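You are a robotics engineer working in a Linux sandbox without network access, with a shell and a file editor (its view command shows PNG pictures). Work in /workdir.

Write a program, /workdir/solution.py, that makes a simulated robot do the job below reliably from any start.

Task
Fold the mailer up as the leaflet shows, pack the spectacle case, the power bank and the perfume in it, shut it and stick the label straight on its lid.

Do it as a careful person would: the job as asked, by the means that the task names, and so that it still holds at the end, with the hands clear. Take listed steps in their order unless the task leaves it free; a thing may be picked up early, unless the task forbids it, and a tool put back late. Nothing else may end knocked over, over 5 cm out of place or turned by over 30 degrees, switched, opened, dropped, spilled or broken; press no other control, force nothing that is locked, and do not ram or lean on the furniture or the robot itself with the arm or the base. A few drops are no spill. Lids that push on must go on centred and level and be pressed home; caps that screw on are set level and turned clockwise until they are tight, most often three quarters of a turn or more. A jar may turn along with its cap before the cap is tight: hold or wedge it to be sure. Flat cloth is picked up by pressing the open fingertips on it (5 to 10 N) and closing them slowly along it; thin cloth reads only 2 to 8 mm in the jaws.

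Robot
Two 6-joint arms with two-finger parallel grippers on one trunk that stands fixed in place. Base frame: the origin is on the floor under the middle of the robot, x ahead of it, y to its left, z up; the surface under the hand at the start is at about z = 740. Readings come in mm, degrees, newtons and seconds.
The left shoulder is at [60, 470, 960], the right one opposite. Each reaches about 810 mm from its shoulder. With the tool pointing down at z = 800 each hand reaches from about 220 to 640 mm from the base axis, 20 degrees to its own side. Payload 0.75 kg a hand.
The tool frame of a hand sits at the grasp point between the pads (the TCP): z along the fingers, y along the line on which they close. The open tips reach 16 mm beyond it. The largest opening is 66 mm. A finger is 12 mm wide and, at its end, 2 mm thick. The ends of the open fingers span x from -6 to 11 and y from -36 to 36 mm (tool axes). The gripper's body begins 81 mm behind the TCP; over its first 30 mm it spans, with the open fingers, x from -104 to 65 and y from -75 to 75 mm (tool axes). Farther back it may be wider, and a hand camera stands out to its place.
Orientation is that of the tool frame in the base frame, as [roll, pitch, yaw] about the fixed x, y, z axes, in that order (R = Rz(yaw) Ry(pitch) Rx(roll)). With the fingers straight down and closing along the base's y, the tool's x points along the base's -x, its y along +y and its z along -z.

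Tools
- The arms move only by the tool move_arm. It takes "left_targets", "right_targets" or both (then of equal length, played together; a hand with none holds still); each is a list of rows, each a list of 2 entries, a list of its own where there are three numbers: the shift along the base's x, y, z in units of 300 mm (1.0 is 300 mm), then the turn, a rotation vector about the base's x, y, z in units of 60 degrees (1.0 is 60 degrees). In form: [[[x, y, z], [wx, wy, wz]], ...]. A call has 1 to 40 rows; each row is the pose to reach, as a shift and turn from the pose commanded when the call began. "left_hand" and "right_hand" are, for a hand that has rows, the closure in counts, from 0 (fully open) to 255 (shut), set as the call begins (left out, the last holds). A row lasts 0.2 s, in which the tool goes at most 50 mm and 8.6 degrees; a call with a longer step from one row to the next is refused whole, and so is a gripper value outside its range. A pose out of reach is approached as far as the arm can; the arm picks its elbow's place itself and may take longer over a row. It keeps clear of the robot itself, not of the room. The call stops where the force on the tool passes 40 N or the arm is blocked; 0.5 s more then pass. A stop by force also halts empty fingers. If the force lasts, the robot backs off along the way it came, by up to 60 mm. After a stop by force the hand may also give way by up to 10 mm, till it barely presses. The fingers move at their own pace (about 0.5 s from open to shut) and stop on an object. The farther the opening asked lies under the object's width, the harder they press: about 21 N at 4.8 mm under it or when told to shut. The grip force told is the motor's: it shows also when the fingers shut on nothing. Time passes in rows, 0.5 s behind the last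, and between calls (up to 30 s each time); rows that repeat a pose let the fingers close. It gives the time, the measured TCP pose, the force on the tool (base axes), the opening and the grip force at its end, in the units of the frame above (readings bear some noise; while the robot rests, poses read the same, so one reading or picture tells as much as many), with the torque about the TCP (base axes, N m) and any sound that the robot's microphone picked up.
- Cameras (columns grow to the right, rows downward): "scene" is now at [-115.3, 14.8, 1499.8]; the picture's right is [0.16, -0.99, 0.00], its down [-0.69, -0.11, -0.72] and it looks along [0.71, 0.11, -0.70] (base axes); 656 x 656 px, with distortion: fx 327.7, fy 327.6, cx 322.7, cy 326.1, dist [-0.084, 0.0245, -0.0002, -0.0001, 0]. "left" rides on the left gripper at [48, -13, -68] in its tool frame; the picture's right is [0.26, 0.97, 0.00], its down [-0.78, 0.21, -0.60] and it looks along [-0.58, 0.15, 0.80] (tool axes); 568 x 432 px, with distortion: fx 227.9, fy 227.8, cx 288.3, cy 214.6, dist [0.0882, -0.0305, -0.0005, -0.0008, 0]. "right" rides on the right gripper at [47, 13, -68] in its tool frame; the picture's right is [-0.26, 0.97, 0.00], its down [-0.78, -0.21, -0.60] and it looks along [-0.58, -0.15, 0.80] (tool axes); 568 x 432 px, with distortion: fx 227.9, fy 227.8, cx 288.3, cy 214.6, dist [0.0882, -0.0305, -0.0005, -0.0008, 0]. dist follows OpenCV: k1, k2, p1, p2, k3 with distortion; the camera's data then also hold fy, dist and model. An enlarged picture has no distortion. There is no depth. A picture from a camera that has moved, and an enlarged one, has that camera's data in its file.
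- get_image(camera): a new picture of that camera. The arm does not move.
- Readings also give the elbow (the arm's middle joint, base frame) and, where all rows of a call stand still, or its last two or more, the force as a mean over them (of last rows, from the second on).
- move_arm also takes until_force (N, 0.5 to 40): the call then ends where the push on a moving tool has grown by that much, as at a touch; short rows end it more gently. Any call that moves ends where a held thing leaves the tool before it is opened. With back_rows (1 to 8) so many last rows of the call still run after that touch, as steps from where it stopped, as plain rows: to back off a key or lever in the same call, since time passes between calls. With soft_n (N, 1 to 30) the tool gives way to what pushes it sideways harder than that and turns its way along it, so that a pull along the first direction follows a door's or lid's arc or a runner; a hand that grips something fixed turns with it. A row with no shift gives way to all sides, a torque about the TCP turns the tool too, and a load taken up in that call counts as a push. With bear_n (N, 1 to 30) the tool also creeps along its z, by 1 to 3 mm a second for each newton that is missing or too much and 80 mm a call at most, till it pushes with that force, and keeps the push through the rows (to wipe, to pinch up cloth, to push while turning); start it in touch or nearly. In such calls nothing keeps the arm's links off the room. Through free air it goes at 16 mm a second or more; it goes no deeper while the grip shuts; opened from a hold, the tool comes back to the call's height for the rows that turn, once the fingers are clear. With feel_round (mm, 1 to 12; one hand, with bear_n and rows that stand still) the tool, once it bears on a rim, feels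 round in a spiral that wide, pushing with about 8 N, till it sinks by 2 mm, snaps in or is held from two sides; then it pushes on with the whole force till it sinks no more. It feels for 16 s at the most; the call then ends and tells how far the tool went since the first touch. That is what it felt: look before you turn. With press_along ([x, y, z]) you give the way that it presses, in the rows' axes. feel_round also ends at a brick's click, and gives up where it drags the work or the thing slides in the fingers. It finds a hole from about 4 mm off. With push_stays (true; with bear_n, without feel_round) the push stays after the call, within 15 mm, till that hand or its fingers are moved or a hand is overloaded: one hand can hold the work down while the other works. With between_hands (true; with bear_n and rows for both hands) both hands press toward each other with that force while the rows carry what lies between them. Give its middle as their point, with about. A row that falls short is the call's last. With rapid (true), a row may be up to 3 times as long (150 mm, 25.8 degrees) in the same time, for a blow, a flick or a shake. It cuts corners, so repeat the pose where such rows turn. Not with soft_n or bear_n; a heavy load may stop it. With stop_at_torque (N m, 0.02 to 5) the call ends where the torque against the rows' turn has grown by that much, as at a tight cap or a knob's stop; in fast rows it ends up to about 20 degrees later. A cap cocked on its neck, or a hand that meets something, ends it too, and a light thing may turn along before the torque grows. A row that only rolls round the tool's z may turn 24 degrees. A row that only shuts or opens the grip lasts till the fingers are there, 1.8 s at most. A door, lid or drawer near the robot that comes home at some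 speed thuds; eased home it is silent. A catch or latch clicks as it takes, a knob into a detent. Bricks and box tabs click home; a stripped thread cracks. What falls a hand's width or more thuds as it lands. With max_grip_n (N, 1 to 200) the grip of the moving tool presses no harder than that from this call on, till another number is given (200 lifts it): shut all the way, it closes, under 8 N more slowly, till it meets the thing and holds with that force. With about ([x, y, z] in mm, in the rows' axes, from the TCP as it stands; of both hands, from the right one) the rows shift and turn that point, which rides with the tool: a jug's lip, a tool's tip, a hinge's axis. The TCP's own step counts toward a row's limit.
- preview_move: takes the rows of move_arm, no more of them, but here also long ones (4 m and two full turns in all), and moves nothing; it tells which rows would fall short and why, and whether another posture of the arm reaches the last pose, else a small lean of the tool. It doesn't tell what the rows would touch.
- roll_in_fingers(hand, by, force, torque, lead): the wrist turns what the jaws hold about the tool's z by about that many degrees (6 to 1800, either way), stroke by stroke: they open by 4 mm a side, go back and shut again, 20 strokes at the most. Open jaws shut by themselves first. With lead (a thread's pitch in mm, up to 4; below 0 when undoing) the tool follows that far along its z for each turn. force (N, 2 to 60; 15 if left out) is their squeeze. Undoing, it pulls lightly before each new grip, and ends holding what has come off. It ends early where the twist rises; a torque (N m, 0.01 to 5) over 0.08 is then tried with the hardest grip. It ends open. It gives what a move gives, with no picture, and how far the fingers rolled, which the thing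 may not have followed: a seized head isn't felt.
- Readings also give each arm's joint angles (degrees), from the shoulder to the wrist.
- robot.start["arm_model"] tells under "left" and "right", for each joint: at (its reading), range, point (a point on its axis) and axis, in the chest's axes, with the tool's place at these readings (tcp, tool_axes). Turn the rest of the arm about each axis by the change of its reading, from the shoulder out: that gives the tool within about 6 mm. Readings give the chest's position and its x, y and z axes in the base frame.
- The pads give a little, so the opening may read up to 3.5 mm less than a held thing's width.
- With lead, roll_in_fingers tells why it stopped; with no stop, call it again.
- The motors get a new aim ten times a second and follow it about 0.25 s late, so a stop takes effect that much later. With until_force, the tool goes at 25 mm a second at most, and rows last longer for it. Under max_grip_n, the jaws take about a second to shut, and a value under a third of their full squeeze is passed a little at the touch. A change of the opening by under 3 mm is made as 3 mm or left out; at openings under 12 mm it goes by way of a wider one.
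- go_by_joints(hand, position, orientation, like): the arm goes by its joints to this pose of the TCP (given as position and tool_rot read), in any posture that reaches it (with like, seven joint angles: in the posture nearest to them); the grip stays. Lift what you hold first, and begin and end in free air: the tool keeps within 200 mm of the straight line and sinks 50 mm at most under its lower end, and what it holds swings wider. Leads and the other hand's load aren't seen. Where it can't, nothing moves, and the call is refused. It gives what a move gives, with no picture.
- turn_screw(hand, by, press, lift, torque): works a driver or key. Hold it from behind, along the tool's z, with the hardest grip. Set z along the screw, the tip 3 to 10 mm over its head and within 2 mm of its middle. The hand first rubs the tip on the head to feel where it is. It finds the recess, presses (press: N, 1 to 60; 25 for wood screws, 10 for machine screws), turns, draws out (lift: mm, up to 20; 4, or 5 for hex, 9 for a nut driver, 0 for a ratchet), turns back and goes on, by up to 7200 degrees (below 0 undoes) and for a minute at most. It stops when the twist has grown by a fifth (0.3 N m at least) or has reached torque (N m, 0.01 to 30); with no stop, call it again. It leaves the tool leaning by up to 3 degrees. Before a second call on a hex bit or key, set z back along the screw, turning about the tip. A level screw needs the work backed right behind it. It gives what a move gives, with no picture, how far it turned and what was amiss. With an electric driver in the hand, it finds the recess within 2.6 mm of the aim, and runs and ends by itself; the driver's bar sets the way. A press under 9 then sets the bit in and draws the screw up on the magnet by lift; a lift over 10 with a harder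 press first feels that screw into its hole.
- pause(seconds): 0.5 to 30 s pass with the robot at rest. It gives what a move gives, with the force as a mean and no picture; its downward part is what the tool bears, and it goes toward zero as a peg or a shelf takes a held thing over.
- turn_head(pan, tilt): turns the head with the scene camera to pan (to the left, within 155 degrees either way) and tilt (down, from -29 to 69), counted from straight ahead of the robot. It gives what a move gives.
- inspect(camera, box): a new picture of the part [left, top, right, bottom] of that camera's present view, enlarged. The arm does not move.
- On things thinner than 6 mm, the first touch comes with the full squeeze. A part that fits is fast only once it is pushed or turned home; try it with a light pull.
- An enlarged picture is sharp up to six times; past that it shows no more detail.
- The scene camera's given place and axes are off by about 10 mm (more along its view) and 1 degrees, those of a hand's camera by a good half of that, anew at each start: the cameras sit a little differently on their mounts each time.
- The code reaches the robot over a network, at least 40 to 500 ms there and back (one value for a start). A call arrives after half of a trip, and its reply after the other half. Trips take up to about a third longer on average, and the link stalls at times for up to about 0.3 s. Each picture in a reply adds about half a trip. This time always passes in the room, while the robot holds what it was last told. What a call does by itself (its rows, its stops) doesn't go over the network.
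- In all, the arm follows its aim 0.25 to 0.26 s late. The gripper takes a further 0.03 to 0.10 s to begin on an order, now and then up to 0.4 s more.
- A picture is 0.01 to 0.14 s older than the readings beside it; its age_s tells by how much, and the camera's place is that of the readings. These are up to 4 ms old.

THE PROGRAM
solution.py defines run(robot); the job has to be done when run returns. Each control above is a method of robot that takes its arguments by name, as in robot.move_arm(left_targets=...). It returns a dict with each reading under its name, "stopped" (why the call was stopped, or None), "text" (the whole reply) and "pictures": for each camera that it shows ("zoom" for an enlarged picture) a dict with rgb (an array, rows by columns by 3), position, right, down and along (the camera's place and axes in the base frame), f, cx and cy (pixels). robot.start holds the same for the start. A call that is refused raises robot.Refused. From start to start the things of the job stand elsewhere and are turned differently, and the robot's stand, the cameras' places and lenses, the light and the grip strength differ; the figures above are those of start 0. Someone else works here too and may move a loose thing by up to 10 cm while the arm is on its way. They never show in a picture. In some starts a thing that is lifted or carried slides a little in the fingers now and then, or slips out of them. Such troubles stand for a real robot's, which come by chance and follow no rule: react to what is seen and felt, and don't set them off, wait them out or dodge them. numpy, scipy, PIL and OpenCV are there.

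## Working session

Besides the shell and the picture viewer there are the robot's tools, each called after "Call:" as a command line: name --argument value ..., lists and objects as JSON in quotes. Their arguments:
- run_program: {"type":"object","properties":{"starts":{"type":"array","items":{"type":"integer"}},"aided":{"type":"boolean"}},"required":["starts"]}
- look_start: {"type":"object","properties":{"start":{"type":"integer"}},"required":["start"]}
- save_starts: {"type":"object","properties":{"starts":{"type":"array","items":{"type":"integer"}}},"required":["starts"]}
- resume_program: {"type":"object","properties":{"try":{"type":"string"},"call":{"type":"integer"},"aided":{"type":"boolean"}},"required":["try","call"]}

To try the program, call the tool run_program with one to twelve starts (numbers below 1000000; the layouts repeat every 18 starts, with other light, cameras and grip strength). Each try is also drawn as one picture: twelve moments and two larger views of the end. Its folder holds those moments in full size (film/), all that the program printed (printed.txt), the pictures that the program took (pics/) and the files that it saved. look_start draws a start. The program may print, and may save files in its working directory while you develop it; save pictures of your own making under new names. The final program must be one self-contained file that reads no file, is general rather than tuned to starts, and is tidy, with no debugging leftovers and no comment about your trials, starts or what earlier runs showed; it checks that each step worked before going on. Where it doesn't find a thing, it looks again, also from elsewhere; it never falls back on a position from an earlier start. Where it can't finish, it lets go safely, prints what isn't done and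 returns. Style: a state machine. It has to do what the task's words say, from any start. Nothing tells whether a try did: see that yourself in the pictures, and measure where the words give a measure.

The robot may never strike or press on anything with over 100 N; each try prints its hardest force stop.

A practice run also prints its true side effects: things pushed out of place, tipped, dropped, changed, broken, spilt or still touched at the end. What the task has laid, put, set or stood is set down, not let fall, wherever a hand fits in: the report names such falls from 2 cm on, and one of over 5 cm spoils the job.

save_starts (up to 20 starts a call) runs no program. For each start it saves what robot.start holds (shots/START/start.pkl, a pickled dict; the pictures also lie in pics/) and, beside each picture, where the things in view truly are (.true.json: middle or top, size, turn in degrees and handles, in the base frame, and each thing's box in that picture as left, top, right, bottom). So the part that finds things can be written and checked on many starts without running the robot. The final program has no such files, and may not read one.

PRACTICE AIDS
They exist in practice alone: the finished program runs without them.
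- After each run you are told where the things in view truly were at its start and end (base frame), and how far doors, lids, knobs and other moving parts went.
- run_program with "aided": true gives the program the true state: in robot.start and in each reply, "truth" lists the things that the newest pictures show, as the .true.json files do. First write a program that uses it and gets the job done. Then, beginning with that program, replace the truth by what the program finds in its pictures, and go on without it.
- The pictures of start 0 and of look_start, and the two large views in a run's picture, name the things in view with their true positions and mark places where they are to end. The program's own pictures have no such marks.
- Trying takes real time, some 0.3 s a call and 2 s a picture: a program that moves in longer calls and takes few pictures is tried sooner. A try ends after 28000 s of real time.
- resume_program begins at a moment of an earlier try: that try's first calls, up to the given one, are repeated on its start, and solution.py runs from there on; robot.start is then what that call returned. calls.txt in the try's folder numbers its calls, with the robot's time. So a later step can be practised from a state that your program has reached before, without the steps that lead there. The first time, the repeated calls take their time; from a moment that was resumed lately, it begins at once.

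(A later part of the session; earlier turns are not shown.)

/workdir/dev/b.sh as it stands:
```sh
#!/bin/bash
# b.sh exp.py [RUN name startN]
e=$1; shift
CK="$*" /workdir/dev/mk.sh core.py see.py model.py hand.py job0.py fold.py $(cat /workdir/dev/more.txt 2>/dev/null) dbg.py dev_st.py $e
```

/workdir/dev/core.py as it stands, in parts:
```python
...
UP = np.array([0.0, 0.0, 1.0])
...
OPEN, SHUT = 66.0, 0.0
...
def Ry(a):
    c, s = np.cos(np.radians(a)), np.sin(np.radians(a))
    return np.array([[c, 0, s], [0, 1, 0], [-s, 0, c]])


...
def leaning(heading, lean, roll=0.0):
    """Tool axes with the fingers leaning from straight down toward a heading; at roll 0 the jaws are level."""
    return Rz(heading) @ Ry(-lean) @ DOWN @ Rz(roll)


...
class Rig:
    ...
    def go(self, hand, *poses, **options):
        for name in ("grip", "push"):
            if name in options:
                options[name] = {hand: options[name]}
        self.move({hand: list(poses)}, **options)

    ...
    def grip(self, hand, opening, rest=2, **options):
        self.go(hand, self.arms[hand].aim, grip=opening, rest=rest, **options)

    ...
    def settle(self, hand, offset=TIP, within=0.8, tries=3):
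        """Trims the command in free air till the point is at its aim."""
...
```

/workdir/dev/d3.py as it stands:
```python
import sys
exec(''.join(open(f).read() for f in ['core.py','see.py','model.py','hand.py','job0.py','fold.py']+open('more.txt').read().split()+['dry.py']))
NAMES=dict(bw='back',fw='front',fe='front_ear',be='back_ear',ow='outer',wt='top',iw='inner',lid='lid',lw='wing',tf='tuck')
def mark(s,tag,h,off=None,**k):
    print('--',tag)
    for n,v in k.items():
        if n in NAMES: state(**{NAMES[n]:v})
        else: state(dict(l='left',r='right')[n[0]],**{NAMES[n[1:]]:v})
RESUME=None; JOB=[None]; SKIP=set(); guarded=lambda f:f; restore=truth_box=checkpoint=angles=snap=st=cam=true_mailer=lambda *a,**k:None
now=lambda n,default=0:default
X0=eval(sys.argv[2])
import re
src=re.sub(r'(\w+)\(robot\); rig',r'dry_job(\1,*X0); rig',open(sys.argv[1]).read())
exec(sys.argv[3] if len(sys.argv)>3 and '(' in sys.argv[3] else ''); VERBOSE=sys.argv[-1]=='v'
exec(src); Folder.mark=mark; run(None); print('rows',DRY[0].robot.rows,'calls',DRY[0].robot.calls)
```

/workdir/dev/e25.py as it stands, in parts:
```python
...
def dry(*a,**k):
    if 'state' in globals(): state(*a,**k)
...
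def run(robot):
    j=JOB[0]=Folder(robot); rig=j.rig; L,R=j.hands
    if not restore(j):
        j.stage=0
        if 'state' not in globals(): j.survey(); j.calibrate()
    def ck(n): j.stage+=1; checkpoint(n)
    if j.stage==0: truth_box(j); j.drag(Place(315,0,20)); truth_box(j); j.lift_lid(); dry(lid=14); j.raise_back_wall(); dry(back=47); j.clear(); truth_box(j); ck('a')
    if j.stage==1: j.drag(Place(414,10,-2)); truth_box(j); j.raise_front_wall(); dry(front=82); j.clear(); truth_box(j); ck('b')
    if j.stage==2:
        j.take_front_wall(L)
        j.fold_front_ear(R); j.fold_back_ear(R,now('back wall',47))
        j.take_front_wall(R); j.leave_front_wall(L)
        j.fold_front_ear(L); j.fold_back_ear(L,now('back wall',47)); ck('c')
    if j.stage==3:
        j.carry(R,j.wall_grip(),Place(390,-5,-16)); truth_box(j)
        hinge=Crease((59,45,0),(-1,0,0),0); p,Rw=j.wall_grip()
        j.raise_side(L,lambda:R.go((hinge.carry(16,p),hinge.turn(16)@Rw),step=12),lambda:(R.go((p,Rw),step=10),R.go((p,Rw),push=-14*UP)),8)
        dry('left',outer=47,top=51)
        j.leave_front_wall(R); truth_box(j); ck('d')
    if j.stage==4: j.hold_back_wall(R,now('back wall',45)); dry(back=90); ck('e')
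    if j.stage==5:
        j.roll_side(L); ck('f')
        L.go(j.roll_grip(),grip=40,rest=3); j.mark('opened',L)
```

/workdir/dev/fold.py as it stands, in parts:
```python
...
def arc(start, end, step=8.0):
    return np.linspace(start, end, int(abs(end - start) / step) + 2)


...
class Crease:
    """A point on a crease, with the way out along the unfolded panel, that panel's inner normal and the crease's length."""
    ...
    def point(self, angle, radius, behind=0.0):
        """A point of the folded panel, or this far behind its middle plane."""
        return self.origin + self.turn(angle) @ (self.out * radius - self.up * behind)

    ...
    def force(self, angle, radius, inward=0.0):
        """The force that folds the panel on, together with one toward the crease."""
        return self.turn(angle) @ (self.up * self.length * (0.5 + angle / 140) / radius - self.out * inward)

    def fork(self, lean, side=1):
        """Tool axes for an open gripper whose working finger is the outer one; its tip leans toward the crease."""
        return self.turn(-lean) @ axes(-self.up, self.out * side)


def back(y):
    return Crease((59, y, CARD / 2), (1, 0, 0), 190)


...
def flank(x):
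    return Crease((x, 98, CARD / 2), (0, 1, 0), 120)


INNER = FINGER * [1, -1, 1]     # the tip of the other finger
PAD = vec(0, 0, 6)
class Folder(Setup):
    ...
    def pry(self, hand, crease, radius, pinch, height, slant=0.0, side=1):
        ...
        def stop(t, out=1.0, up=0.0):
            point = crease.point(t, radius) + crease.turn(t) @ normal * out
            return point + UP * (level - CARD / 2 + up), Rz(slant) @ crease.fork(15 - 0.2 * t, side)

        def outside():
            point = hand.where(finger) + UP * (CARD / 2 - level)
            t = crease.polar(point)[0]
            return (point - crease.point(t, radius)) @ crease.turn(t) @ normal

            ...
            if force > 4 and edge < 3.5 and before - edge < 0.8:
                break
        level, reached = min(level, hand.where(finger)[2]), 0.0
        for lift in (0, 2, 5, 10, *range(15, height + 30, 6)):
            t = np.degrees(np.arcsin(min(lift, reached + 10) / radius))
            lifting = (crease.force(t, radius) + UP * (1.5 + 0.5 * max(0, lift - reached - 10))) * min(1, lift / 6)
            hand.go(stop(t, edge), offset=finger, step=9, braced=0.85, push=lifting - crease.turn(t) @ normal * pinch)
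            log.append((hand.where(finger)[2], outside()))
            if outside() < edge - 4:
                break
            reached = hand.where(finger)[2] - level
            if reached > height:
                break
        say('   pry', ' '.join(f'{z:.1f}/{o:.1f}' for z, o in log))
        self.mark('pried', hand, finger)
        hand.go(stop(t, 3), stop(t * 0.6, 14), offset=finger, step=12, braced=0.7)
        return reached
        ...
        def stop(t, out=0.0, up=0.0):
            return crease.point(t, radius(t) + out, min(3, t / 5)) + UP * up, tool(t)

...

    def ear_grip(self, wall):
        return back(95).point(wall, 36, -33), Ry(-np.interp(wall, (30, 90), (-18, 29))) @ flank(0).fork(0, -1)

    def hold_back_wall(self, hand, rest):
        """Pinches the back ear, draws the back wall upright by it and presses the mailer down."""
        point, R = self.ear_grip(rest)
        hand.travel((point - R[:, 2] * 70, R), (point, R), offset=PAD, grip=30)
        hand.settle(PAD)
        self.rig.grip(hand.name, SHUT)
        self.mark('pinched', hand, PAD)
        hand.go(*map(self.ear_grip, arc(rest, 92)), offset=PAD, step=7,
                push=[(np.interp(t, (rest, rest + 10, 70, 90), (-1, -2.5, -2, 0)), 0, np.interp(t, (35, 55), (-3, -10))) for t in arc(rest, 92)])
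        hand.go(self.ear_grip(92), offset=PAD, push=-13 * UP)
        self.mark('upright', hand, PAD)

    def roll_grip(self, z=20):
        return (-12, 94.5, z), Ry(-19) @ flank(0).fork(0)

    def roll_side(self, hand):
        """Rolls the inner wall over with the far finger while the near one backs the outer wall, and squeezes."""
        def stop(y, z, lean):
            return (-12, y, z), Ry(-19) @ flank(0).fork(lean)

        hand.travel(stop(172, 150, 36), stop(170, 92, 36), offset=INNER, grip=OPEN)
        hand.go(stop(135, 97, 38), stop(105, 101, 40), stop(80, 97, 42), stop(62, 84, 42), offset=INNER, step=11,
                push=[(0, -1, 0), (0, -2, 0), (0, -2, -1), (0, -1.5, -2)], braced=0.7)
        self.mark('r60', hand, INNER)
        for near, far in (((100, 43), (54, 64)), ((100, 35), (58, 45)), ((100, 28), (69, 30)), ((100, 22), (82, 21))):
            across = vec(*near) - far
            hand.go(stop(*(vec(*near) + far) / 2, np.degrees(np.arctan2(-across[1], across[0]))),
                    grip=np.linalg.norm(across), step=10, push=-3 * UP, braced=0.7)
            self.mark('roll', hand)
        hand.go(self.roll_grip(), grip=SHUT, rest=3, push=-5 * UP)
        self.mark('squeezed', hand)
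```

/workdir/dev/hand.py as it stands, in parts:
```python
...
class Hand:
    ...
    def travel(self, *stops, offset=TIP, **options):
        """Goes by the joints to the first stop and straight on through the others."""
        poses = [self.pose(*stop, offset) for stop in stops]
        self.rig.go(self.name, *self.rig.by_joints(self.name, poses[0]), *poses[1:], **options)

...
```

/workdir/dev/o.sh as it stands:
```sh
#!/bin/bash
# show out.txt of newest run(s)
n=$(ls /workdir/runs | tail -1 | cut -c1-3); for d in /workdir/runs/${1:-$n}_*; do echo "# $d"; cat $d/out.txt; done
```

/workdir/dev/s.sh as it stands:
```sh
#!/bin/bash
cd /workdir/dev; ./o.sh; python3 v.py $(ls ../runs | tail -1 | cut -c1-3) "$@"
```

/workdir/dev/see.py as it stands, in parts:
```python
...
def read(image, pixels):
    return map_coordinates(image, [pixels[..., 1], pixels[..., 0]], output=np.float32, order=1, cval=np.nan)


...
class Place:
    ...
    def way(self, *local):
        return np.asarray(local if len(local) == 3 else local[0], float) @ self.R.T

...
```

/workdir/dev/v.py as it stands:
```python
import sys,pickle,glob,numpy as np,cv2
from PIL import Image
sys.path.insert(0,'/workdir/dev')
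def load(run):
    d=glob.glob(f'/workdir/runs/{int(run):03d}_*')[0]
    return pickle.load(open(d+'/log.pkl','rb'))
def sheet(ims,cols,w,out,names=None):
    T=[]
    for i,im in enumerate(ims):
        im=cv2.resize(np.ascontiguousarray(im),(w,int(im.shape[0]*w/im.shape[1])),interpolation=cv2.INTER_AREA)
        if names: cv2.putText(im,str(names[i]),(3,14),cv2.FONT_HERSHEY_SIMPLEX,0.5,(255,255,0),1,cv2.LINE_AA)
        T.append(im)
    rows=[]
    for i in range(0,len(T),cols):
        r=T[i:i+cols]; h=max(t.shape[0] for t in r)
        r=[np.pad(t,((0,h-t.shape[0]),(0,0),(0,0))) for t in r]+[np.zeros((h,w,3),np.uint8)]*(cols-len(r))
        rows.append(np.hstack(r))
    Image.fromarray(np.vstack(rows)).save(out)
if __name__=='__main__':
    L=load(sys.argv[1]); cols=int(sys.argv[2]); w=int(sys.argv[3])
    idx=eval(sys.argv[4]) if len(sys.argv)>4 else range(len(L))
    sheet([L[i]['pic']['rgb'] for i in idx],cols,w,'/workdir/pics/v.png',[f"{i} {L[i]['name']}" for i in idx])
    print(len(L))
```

View /workdir/pics/v.png

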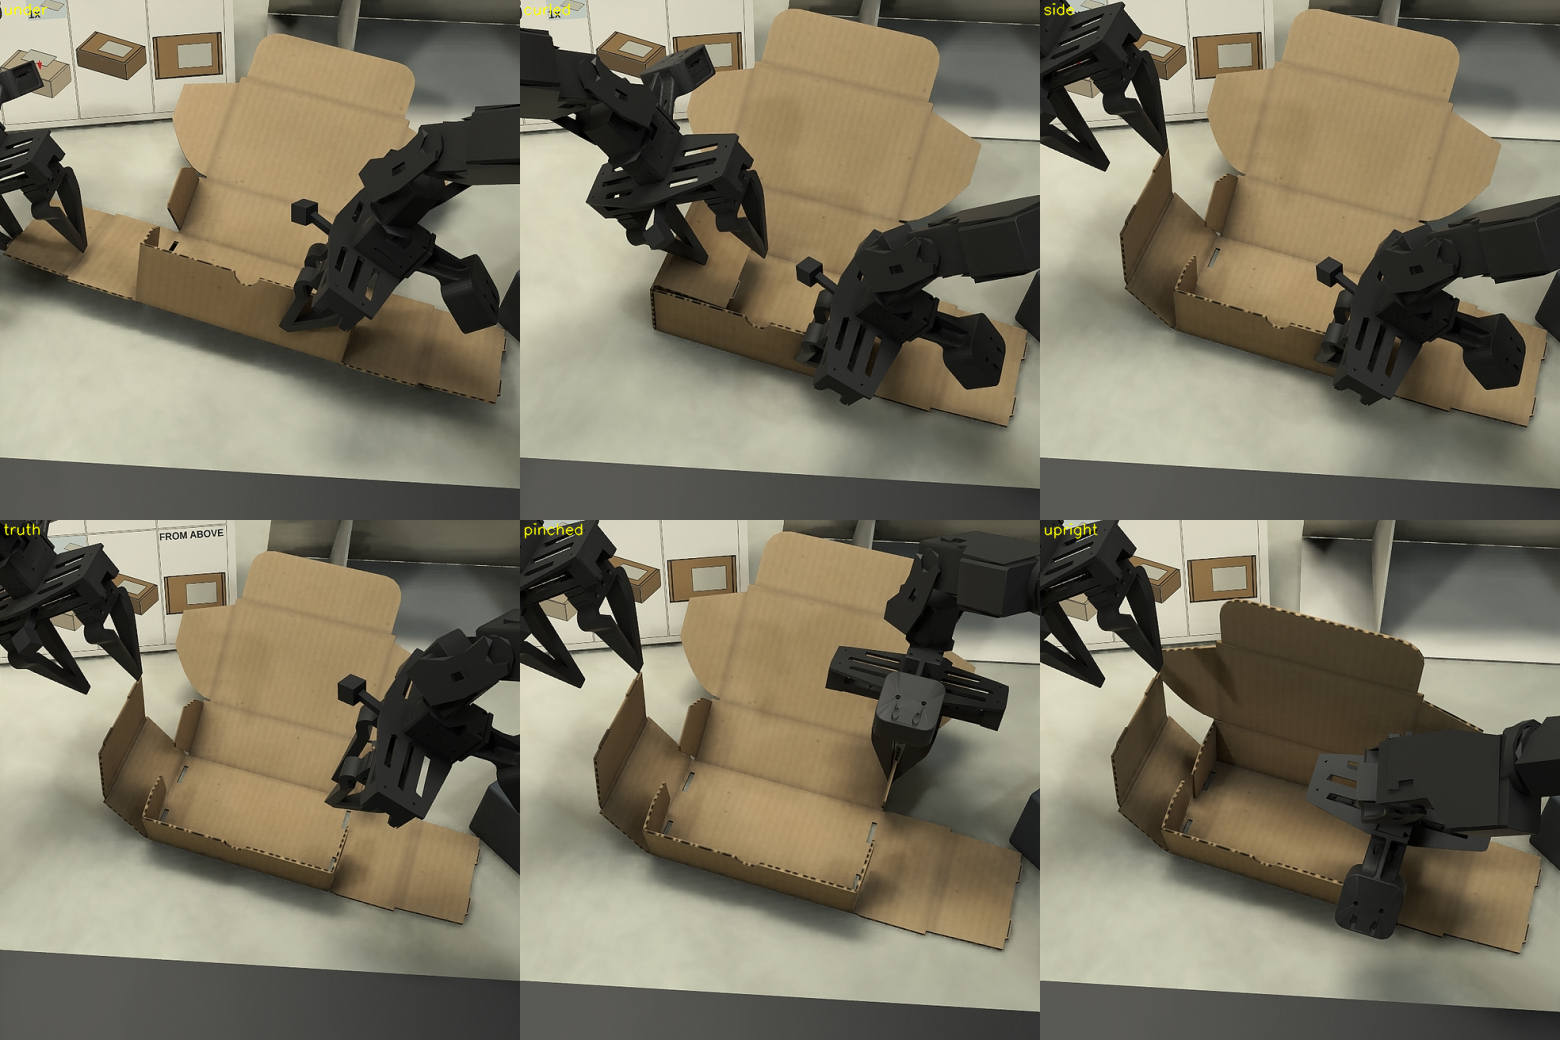

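View /workdir/runs/041_start5/film.png

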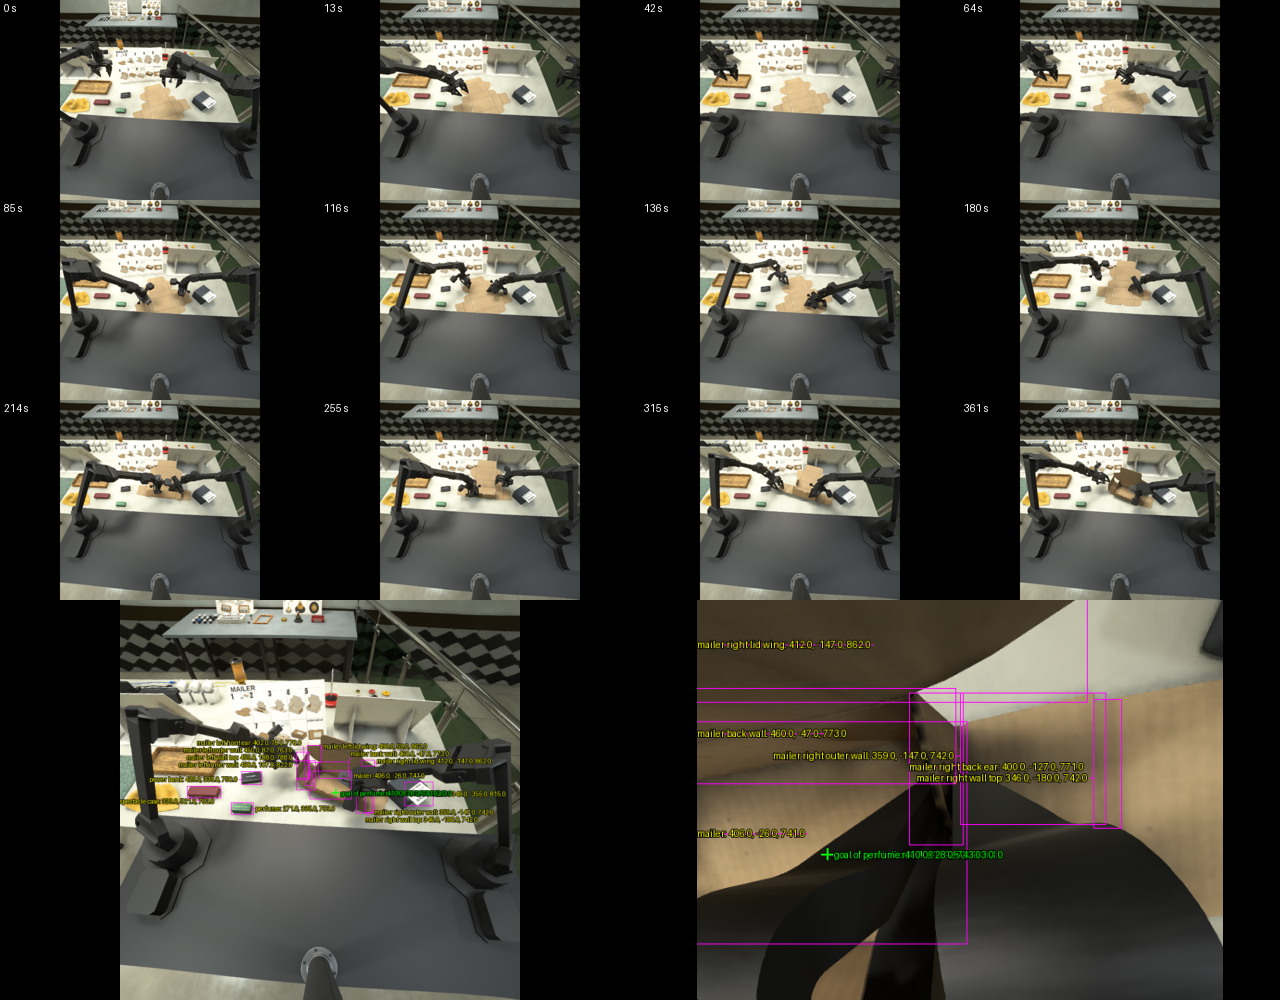

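```bash
cd /workdir/dev; python3 - <<'E'
s=open('fold.py').read()
s=s.replace("if outside() < edge - 4:","if outside() < edge - 10:")
s=s.replace("    def roll_grip(self, z=20):",'''    def bend_lid_back(self, hand):
        """Gives the lid a backward set that takes it and its wings out of the side walls' way."""
        crease, R = Crease((59, 55, 64.4), (0, 0, 1), 173, up=(1, 0, 0)), leaning(-25, 52)
        hand.travel((crease.point(-28, 95), R), (crease.point(-15, 80), R), grip=SHUT)
        hand.go(*[(crease.point(t, 75, 3), R) for t in arc(0, 75, 12)], step=16, braced=0.7, rest=1,
                push=[crease.force(t, 75) for t in arc(0, 75, 12)])
        self.mark('bent', hand)
        hand.go(*[(crease.point(t, 78, 3), R) for t in arc(75, 10, 20)], ((0, 110, 190), R), step=25, braced=0.7)
        self.mark('lid', hand)

    def roll_grip(self, z=20):''')
open('fold.py','w').write(s)
s=open('e25.py').read()
s=s.replace("        j.roll_side(L); ck('f')","        j.bend_lid_back(L); dry(lid=-25); ck('f')\n    if j.stage==6:\n        j.roll_side(L); ck('g')")
open('e25.py','w').write(s)
E
python3 d3.py e25.py 331,29,5 v 2>&1 | sed -n '/upright/,$p' | grep -v ' r n='; ./b.sh e25.py 041 e start5
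```

```text
-- upright
bend_lid_back:1016 l n=19 [ 38.  55. 142.] [  52.   25.  105. -100.    9.  107.] l.lid/finger=-2 l.tuck/finger=0 l.wing/finger=1 Q5=9
bend_lid_back:1017 l n=10 [131.  55.  87.] [ 45.  43.  84. -71.   4.  74.] l.lid/rail=-17 l.tuck/wrist=-20 l.inner/cam=6 l.wing/rail=-16 r.tuck/rail=4 Q5=4
-- bent
bend_lid_back:1020 l n=10 [ -0. 110. 190.] [ 48.  10. 118. -83.   6.  88.] l.lid/wrist=-18 l.tuck/wrist=-18 l.inner/cam=6 l.wing/wrist=-13 r.tuck/rail=7 Q5=4
-- lid
roll_side:1031 l n=16 [ -5. 198.  73.] [ 22.  27. 111.  64.  38. -51.]  Q5=9
roll_side:1032 l n=13 [-5. 87. 62.] [ 35.  33. 105.  76.  35. -52.] l.outer/finger=1 l.inner/finger=-5
-- r60
roll_side:1037 l n=3 [-12.  77.  54.] [ 44.  31. 103.  37.  22.  -7.] l.inner/finger=-6
-- roll
roll_side:1037 l n=2 [-12.  79.  40.] [49. 33. 99.  3. 25. 28.] l.inner/finger=-9
-- roll
roll_side:1037 l n=2 [-12.  84.  29.] [ 52.  36.  94. -15.  33.  47.] l.inner/rail=-9
-- roll
roll_side:1037 l n=1 [-12.  91.  22.] [ 54.  39.  91. -23.  39.  55.] other=24 l.inner/rail=-10
-- roll
roll_side:1040 l n=4 [-12.  94.  20.] [ 53.  37.  94. -20.  35.  51.] l.front ear/finger=2 l.inner/rail=-14
-- squeezed
run:29 l n=5 [-12.  94.  20.] [ 53.  37.  94. -20.  35.  51.] l.outer/finger=1 l.inner/rail=-14
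-- opened
rows 930 calls 129
resume 041_start5 call 222
```

```bash
cd /workdir/dev; python3 - <<'E'
s=open('fold.py').read()
a=s.index("        crease, R = Crease((59, 55, 64.4)"); b=s.index("        self.mark('lid', hand)\n")
s=s[:a]+'''        crease, R = Crease((59, 60, 64.4), (0, 0, 1), 173, up=(1, 0, 0)), leaning(0, 24)
        hand.travel((crease.point(-24, 125), R), (crease.point(-15, 108), R), grip=SHUT)
        hand.go(*[(crease.point(t, 105, 5), R) for t in arc(0, 72, 12)], step=18, braced=0.7, rest=1,
                push=[crease.force(t, 105) for t in arc(0, 72, 12)])
        self.mark('bent', hand)
        hand.go(*[(crease.point(t, 108, 5), R) for t in arc(72, 10, 20)], ((20, 120, 190), R), step=28, braced=0.7)
'''+s[b:]
open('fold.py','w').write(s)
E
python3 d3.py e25.py 331,29,5 v 2>&1 | sed -n '/upright/,/r60/p' | grep -v ' r n='; ./b.sh e25.py 041 e start5
```

```text
-- upright
bend_lid_back:1016 l n=11 [ 31.  60. 169.] [ 54.  31.  74. -17.  57.  45.] l.tuck/finger=-7
Traceback (most recent call last):
  File "/workdir/dev/d3.py", line 15, in <module>
    exec(src); Folder.mark=mark; run(None); print('rows',DRY[0].robot.rows,'calls',DRY[0].robot.calls)
                                 ~~~^^^^^^
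  File "<string>", line 26, in run
  File "<string>", line 1017, in bend_lid_back
  File "<string>", line 634, in go
  File "<string>", line 1089, in dry_move
  File "<string>", line 276, in move
  File "<string>", line 1086, in dry_rows
  File "<string>", line 265, in rows_for
  File "<string>", line 185, in row_after
Trouble: the left hand does not reach
resume 041_start5 call 222
```

Call:
resume_program --try "041_start5" --call 222 --aided true

```text
start 5: the program ran to its end; ended at 359 s after 1 calls; force stops 0; side effects: lp box right back ear is still touched; picture: runs/042_start5/film.png
truly, at the start (base frame, mm): mailer middle [298.0, 5.0, 741.0], turned -68.0 degrees; spectacle case middle [339.0, 521.0, 753.0], turned 92.0 degrees; mailer inside top [302.0, 6.0, 743.0], turned -68.0 degrees; power bank middle [429.0, 335.0, 750.0], turned 102.0 degrees; perfume middle [271.0, 335.0, 753.0], turned -89.0 degrees; label middle [349.0, -355.0, 815.0], turned -51.0 degrees; mailer right outer wall middle [346.0, -116.0, 741.0], turned to -0.0 degrees (shut 90.0, open 0.0); mailer back wall middle [383.0, 38.0, 741.0], turned to -0.0 degrees (shut 90.0, open 0.0); mailer right back ear middle [426.0, -75.0, 741.0], turned to 0.0 degrees (shut 90.0, open 0.0); mailer right wall top middle [359.0, -148.0, 741.0], turned to 0.0 degrees (shut 90.0, open 0.0); mailer front wall middle [214.0, -28.0, 741.0], turned to 0.0 degrees (shut 90.0, open 0.0); mailer right front ear middle [260.0, -141.0, 741.0], turned to -0.0 degrees (shut 90.0, open 0.0); mailer right inner wall middle [372.0, -180.0, 741.0], turned to 0.0 degrees (shut 90.0, open 0.0); mailer right lid wing middle [506.0, -31.0, 741.0], turned to 0.0 degrees (shut 90.0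, open 0.0); mailer lid middle [465.0, 71.0, 741.0], turned to -0.0 degrees (shut 90.0, open 0.0); mailer left back ear middle [336.0, 151.0, 741.0], turned to 0.0 degrees (shut 90.0, open 0.0)
truly, at the end (base frame, mm): mailer middle [389.0, -16.0, 741.0], turned -106.0 degrees; spectacle case middle [339.0, 521.0, 753.0], turned 92.0 degrees; mailer inside top [393.0, -17.0, 743.0], turned -106.0 degrees; power bank middle [429.0, 335.0, 750.0], turned 102.0 degrees; perfume middle [271.0, 335.0, 753.0], turned -89.0 degrees; label middle [349.0, -355.0, 815.0], turned -51.0 degrees; mailer right back ear middle [393.0, -115.0, 771.0], turned to 90.8 degrees (shut 90.0, open 0.0); mailer right outer wall middle [353.0, -140.0, 742.0], turned to 0.5 degrees (shut 90.0, open 0.0); mailer tuck flap middle [426.0, -26.0, 946.0], turned to -0.0 degrees (shut 90.0, open 0.0); mailer left lid wing middle [465.0, 77.0, 862.0], turned to 6.4 degrees (shut 90.0, open 0.0); mailer right wall top middle [343.0, -174.0, 742.0], turned to 0.1 degrees (shut 90.0, open 0.0); mailer right lid wing middle [405.0, -135.0, 862.0], turned to 0.1 degrees (shut 90.0, open 0.0); mailer lid middle [436.0, -29.0, 861.0], turned to 5.0 degrees (shut 90.0, open 0.0); mailer back wall middle [445.0, -32.0, 773.0], turned to 92.3 degrees (shut 90.0, open 0.0); mailer right inner wall middle [333.0, -207.0, 742.0], turned to -0.1 degrees (shut 90.0, open 0.0); mailer front wall middle [325.0, 3.0, 772.0], turned to 74.7 degrees (shut 90.0, open 0.0)
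truly, parts that move: mailer right outer wall turns from 90 (shut) to 0 (open) degrees: -0 at the start, -0 to 1 on the way, 0.5 at the end; mailer back wall turns from 90 (shut) to 0 (open) degrees: -0 at the start, -0 to 99.8 on the way, 92.3 at the end; mailer right back ear turns from 90 (shut) to 0 (open) degrees: 0 at the start, -2.7 to 163.6 on the way, 90.8 at the end; mailer right wall top turns from 90 (shut) to 0 (open) degrees: 0 at the start, 0 to 0.2 on the way, 0.1 at the end; mailer front wall turns from 90 (shut) to 0 (open) degrees: 0 at the start, 0 to 144.4 on the way, 74.7 at the end; mailer right front ear turns from 90 (shut) to 0 (open) degrees: -0 at the start, -35.9 to 164.9 on the way, 87.9 at the end; mailer right inner wall turns from 90 (shut) to 0 (open) degrees: 0 at the start, -0.1 to 0 on the way, -0.1 at the end; mailer right lid wing turns from 90 (shut) to 0 (open) degrees: 0 at the start, 0 to 0.1 on the way, 0.1 at the end
```

```bash
cd /workdir/dev; ./s.sh 4 400 | sed 's/[a-z]*=-\?[0-9]*? //g'
```

```text
# /workdir/runs/042_start5
TROUBLE the left hand does not reach
real 7 robot 359.0 calls 223Traceback (most recent call last):
  File "/workdir/dev/v.py", line 22, in <module>
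    sheet([L[i]['pic']['rgb'] for i in idx],cols,w,'/workdir/pics/v.png',[f"{i} {L[i]['name']}" for i in idx])
    ~~~~~^^^^^^^^^^^^^^^^^^^^^^^^^^^^^^^^^^^^^^^^^^^^^^^^^^^^^^^^^^^^^^^^^^^^^^^^^^^^^^^^^^^^^^^^^^^^^^^^^^^^^
  File "/workdir/dev/v.py", line 18, in sheet
    Image.fromarray(np.vstack(rows)).save(out)
                    ~~~~~~~~~^^^^^^
    return _nx.concatenate(arrs, 0, dtype=dtype, casting=casting)
           ~~~~~~~~~~~~~~~^^^^^^^^^^^^^^^^^^^^^^^^^^^^^^^^^^^^^^^
ValueError: need at least one array to concatenate
```

View /workdir/pics/v.png

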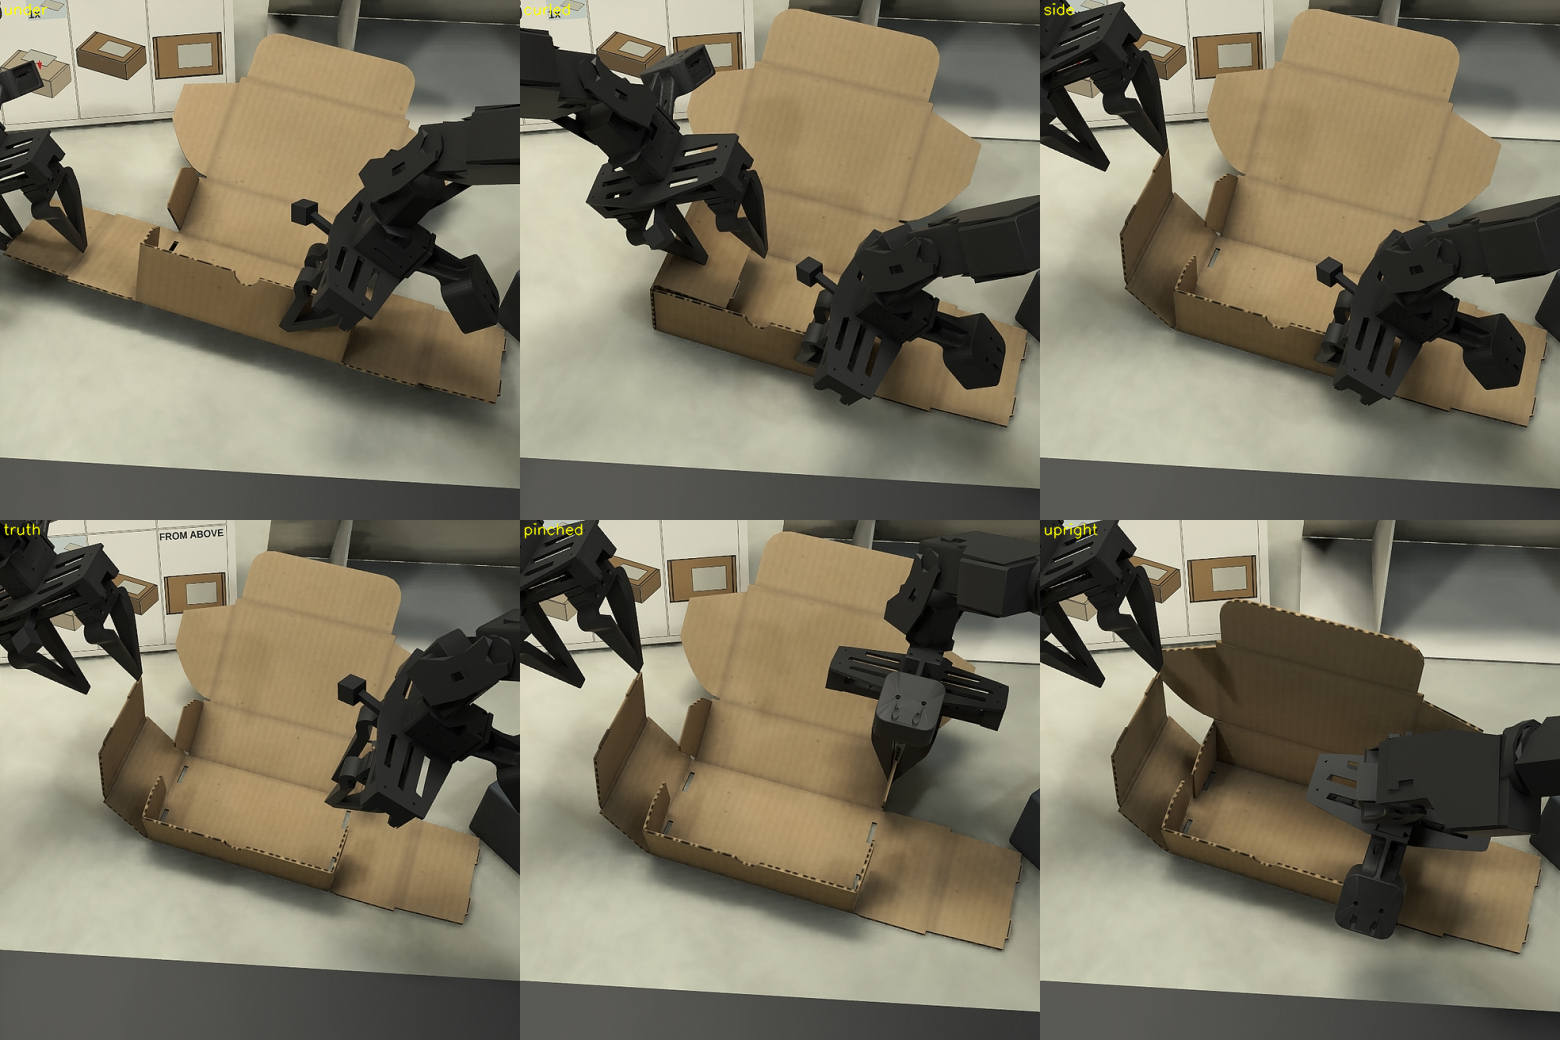

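```bash
cd /workdir/dev; sed -i 's/Crease((59, 60, 64.4), (0, 0, 1), 173, up=(1, 0, 0)), leaning(0, 24)/Crease((59, 68, 64.4), (0, 0, 1), 173, up=(1, 0, 0)), leaning(-30, 34)/' fold.py; python3 d3.py e25.py 331,29,5 v 2>&1 | sed -n '/upright/,/r60/p' | grep -v ' r n='; ./b.sh e25.py 041 e start5
```

```text
-- upright
bend_lid_back:1016 l n=9 [ 31.  68. 169.] [48. 23. 92. -3. 31.  4.] l.tuck/finger=-4
bend_lid_back:1017 l n=17 [157.  68. 102.] [41. 50. 57.  4. 39. -7.] l.lid/finger=-2 l.tuck/rail=-13 l.wing/cam=3
-- bent
bend_lid_back:1020 l n=12 [ 20. 120. 190.] [ 43.  15. 100.   3.  31.  -5.] l.lid/cam=7 l.tuck/rail=-9
-- lid
roll_side:1031 l n=12 [ -5. 198.  73.] [ 22.  27. 111.  64.  38. -51.] 
roll_side:1032 l n=13 [-5. 87. 62.] [ 35.  33. 105.  76.  35. -52.] l.outer/finger=1 l.inner/finger=-5
-- r60
resume 041_start5 call 222
```

Call:
resume_program --try "041_start5" --call 222 --aided true

```text
start 5: the program ran to its end; ended at 383 s after 22 calls; force stops 0; side effects: lp box right back ear is still touched; picture: runs/043_start5/film.png
truly, at the start (base frame, mm): mailer middle [298.0, 5.0, 741.0], turned -68.0 degrees; spectacle case middle [339.0, 521.0, 753.0], turned 92.0 degrees; mailer inside top [302.0, 6.0, 743.0], turned -68.0 degrees; power bank middle [429.0, 335.0, 750.0], turned 102.0 degrees; perfume middle [271.0, 335.0, 753.0], turned -89.0 degrees; label middle [349.0, -355.0, 815.0], turned -51.0 degrees; mailer right outer wall middle [346.0, -116.0, 741.0], turned to -0.0 degrees (shut 90.0, open 0.0); mailer back wall middle [383.0, 38.0, 741.0], turned to -0.0 degrees (shut 90.0, open 0.0); mailer right back ear middle [426.0, -75.0, 741.0], turned to 0.0 degrees (shut 90.0, open 0.0); mailer right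 wall top middle [359.0, -148.0, 741.0], turned to 0.0 degrees (shut 90.0, open 0.0); mailer front wall middle [214.0, -28.0, 741.0], turned to 0.0 degrees (shut 90.0, open 0.0); mailer right front ear middle [260.0, -141.0, 741.0], turned to -0.0 degrees (shut 90.0, open 0.0); mailer right inner wall middle [372.0, -180.0, 741.0], turned to 0.0 degrees (shut 90.0, open 0.0); mailer right lid wing middle [506.0, -31.0, 741.0], turned to 0.0 degrees (shut 90.0, open 0.0); mailer lid middle [465.0, 71.0, 741.0], turned to -0.0 degrees (shut 90.0, open 0.0); mailer left back ear middle [336.0, 151.0, 741.0], turned to 0.0 degrees (shut 90.0, open 0.0)
truly, at the end (base frame, mm): mailer middle [453.0, -16.0, 743.0], turned -138.0 degrees; spectacle case middle [339.0, 521.0, 753.0], turned 92.0 degrees; mailer inside top [455.0, -19.0, 744.0], turned -138.0 degrees; power bank middle [429.0, 335.0, 750.0], turned 102.0 degrees; perfume middle [271.0, 335.0, 753.0], turned -89.0 degrees; label middle [349.0, -355.0, 815.0], turned -51.0 degrees; mailer right back ear middle [395.0, -115.0, 771.0], turned to 57.4 degrees (shut 90.0, open 0.0); mailer front wall middle [407.0, 34.0, 773.0], turned to 74.4 degrees (shut 90.0, open 0.0); mailer right outer wall middle [356.0, -103.0, 741.0], turned to 0.8 degrees (shut 90.0, open 0.0); mailer right wall top middle [330.0, -126.0, 741.0], turned to 0.1 degrees (shut 90.0, open 0.0); mailer right front ear middle [353.0, -49.0, 778.0], turned to 87.8 degrees (shut 90.0, open 0.0); mailer right lid wing middle [407.0, -132.0, 862.0], turned to 0.1 degrees (shut 90.0, open 0.0); mailer left front ear middle [496.0, 79.0, 780.0], turned to 87.2 degrees (shut 90.0, open 0.0); mailer right inner wall middle [304.0, -149.0, 742.0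], turned to -0.1 degrees (shut 90.0, open 0.0); mailer back wall middle [491.0, -59.0, 774.0], turned to 92.3 degrees (shut 90.0, open 0.0); mailer lid middle [489.0, -58.0, 863.0], turned to -1.7 degrees (shut 90.0, open 0.0)
truly, parts that move: mailer right outer wall turns from 90 (shut) to 0 (open) degrees: -0 at the start, -0 to 0.8 on the way, 0.8 at the end; mailer back wall turns from 90 (shut) to 0 (open) degrees: -0 at the start, -0 to 92.3 on the way, 92.3 at the end; mailer right back ear turns from 90 (shut) to 0 (open) degrees: 0 at the start, 0 to 90.9 on the way, 57.4 at the end; mailer right wall top turns from 90 (shut) to 0 (open) degrees: 0 at the start, 0 to 0.1 on the way, 0.1 at the end; mailer front wall turns from 90 (shut) to 0 (open) degrees: 0 at the start, 0 to 74.4 on the way, 74.4 at the end; mailer right front ear turns from 90 (shut) to 0 (open) degrees: -0 at the start, -0 to 87.9 on the way, 87.8 at the end; mailer right inner wall turns from 90 (shut) to 0 (open) degrees: 0 at the start, -0.1 to 0 on the way, -0.1 at the end; mailer right lid wing turns from 90 (shut) to 0 (open) degrees: 0 at the start, 0 to 0.1 on the way, 0.1 at the end
```

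```bash
cd /workdir/dev; ./s.sh 4 400 | sed 's/[a-z]*=-\?[0-9]*? //g'
```

```text
# /workdir/runs/043_start5
bent l [158.5  70.7 100.4] F [-6.1  3.4  0.8] g 0.0 lbe=88 liw=16 llw=4 lwt=29 rbe=58 rfe=88 row=1 [452. -17. -48.] t 1
lid l [ 20.4 119.8 188. ] F [ 3.7 -2.8 -1. ] g 0.0 bw=92 fw=74 lid=-2 rbe=57 rfe=88 row=1 [453. -17. -49.] t 1
## checkpoint f 228 367.1
r60 l [-15.1  58.6  81.7] F [-2.1  2.3  1.8] g 66.0 bw=92 fw=74 lfe=87 lid=-2 rbe=58 rfe=88 row=1 [453. -16. -48.] t 1
roll l [-15.2  78.4  47.6] F [ 1.3 -1.2 -3.4] g 50.8 bw=92 fw=74 lfe=87 lid=-2 rbe=58 rfe=88 row=1 [453. -16. -48.] t 1
roll l [-13.2  81.2  35.7] F [-3.7  2.5  1.3] g 42.8 bw=92 fw=74 lfe=87 lid=-2 rbe=58 rfe=88 row=1 [453. -16. -48.] t 1
roll l [-13.  87.  25.] F [-3.2  2.7  1.1] g 30.9 bw=92 fw=74 lfe=87 lid=-2 rbe=58 rfe=88 row=1 [453. -16. -48.] t 1
roll l [-12.3  93.3  18. ] F [-2.9  2.5  2.2] g 17.9 bw=92 fw=74 lfe=87 lid=-2 rbe=58 rfe=88 row=1 [453. -16. -48.] t 1
squeezed l [-15.1  99.3  10.8] F [ 3.5 -2.3 -2.4] g 0.0 bw=92 fw=74 lfe=87 lid=-2 rbe=58 rfe=88 row=1 [453. -16. -48.] t 1
## checkpoint g 242 381.6
opened l [-11.7  95.9  18.4] F [ 1.9 -1.5 -2.5] g 40.0 bw=92 fw=74 lfe=87 lid=-2 rbe=57 rfe=88 row=1 [453. -16. -48.] t 1
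real 71 robot 383.3 calls 244
9
```

View /workdir/pics/v.png

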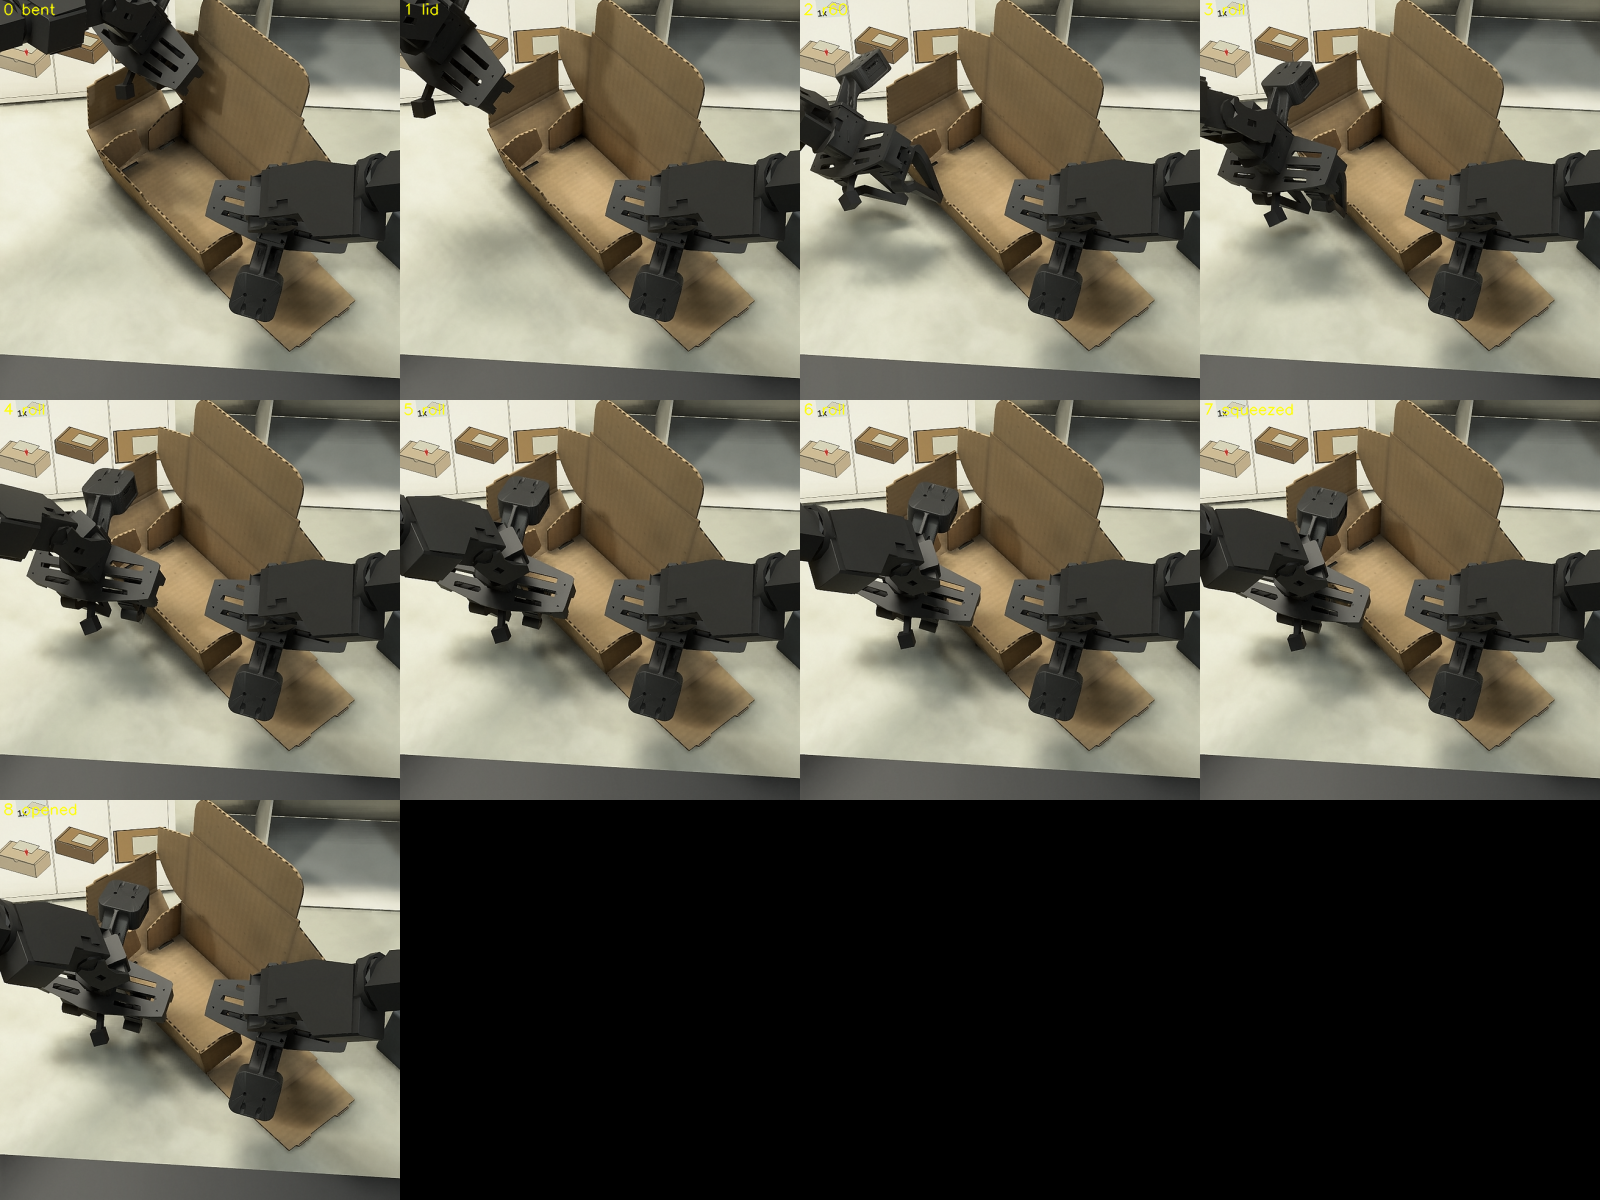

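```bash
cd /workdir/dev; python3 - <<'E'
s=open('fold.py').read()
a=s.index("    def bend_lid_back"); b=s.index("    def roll_grip(")
s=s[:a]+s[b:]
a=s.index("    def ear_grip("); b=s.index("    def roll_grip(")
s=s[:a]+'''    def ear_grip(self, wall):
        return back(95).point(wall, 10, -36), Ry(-np.interp(wall, (30, 86), (-18, 27))) @ flank(0).fork(0, -1)

    def hold_back_wall(self, hand, rest):
        """Pinches the back ear, draws the back wall upright by it and presses the fingertips on the base."""
        point, R = self.ear_grip(rest)
        hand.travel((point - R[:, 2] * 90, R), (point, R), offset=PAD, grip=30)
        hand.settle(PAD)
        self.rig.grip(hand.name, SHUT)
        self.mark('pinched', hand, PAD)
        hand.go(*map(self.ear_grip, arc(rest, 86)), offset=PAD, step=6,
                push=[(np.interp(t, (rest, rest + 10, 70, 86), (-1, -2, -1, 0)), 0, np.interp(t, (35, 55), (-3, -9))) for t in arc(rest, 86)])
        hand.go(self.ear_grip(86), offset=PAD, push=-18 * UP)
        self.mark('upright', hand, PAD)

'''+s[b:]
s=s.replace('''        hand.go(stop(135, 97, 38), stop(105, 101, 40), stop(80, 97, 42), stop(62, 84, 42), offset=INNER, step=11,
                push=[(0, -1, 0), (0, -2, 0), (0, -2, -1), (0, -1.5, -2)], braced=0.7)
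        self.mark('r60', hand, INNER)
''','''        for point, push in zip([stop(135, 97, 38), stop(105, 101, 40), stop(80, 97, 42), stop(62, 84, 42)], [(0, -1, 0), (0, -2, 0), (0, -2, -1), (0, -1.5, -2)]):
            hand.go(point, offset=INNER, step=11, push=push, braced=0.7)
            self.mark('r60', hand, INNER)
''')
open('fold.py','w').write(s)
s=open('e25.py').read()
s=s.replace("        j.bend_lid_back(L); dry(lid=-25); ck('f')\n    if j.stage==6:\n        j.roll_side(L); ck('g')","        j.roll_side(L); ck('f')").replace("dry(back=90)","dry(back=86,lid=5)")
open('e25.py','w').write(s)
E
python3 d3.py e25.py 331,29,5 v 2>&1 | sed -n '/-- side/,$p' | cut -c1-150 | grep -v 'roll_side.* r n='; ./b.sh e25.py 041 d start5
```

```text
-- side
leave_front_wall:933 r n=5 [-59. -43.  23.] [ 56.  34. 101.  19.  22. 146.] r.front/finger=-4
leave_front_wall:934 r n=2 [-59. -43.  23.] [ 56.  34. 101.  19.  22. 146.] 
leave_front_wall:935 r n=4 [-59. -83. 153.] [ 54.  14. 106.  13.  39. 152.] 
hold_back_wall:1004 r n=49 [ 40. -95.  24.] [  44.   44.   77.    6.   62. -122.] 
hold_back_wall:1006 r n=3 [ 40. -95.  24.] [  44.   44.   77.    6.   62. -122.] 
-- pinched
hold_back_wall:1008 r n=9 [ 28. -95.   5.] [ 59.  41.  93. -38.  45. -78.] r.front/block=5 r.front ear/rail=3
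hold_back_wall:1010 r n=3 [ 28. -95.   5.] [ 59.  41.  93. -38.  45. -78.] r.front/block=5 r.front ear/rail=3
-- upright
roll_side:1021 l n=5 [ -5. 198.  73.] [ 22.  27. 111.  64.  38. -51.] 
roll_side:1023 l n=4 [ -5. 162.  77.] [ 26.  27. 110.  67.  37. -50.] 
-- r60
roll_side:1023 l n=3 [ -5. 131.  80.] [ 30.  29. 108.  70.  37. -49.] l.inner/finger=-3
-- r60
roll_side:1023 l n=3 [ -5. 105.  75.] [ 33.  31. 107.  74.  37. -51.] l.inner/finger=2
-- r60
roll_side:1023 l n=3 [-5. 87. 62.] [ 35.  33. 105.  76.  35. -52.] l.outer/finger=1 l.inner/finger=-5
-- r60
roll_side:1027 l n=3 [-12.  77.  53.] [ 44.  31. 103.  37.  22.  -7.] l.inner/finger=-6
-- roll
roll_side:1027 l n=2 [-12.  79.  40.] [49. 33. 99.  3. 25. 28.] l.inner/finger=-9 l.wing/block=7
-- roll
roll_side:1027 l n=2 [-12.  84.  29.] [ 52.  36.  94. -15.  33.  47.] l.inner/rail=-9 l.wing/block=7
-- roll
roll_side:1027 l n=1 [-12.  91.  22.] [ 54.  39.  91. -23.  39.  55.] other=25 l.inner/rail=-10
-- roll
roll_side:1030 l n=4 [-12.  94.  20.] [ 53.  37.  94. -20.  35.  51.] l.front ear/finger=2 l.inner/rail=-14
-- squeezed
run:27 l n=5 [-12.  94.  20.] [ 53.  37.  94. -20.  35.  51.] l.outer/finger=1 l.inner/rail=-14
-- opened
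rows 877 calls 129
resume 041_start5 call 212
```

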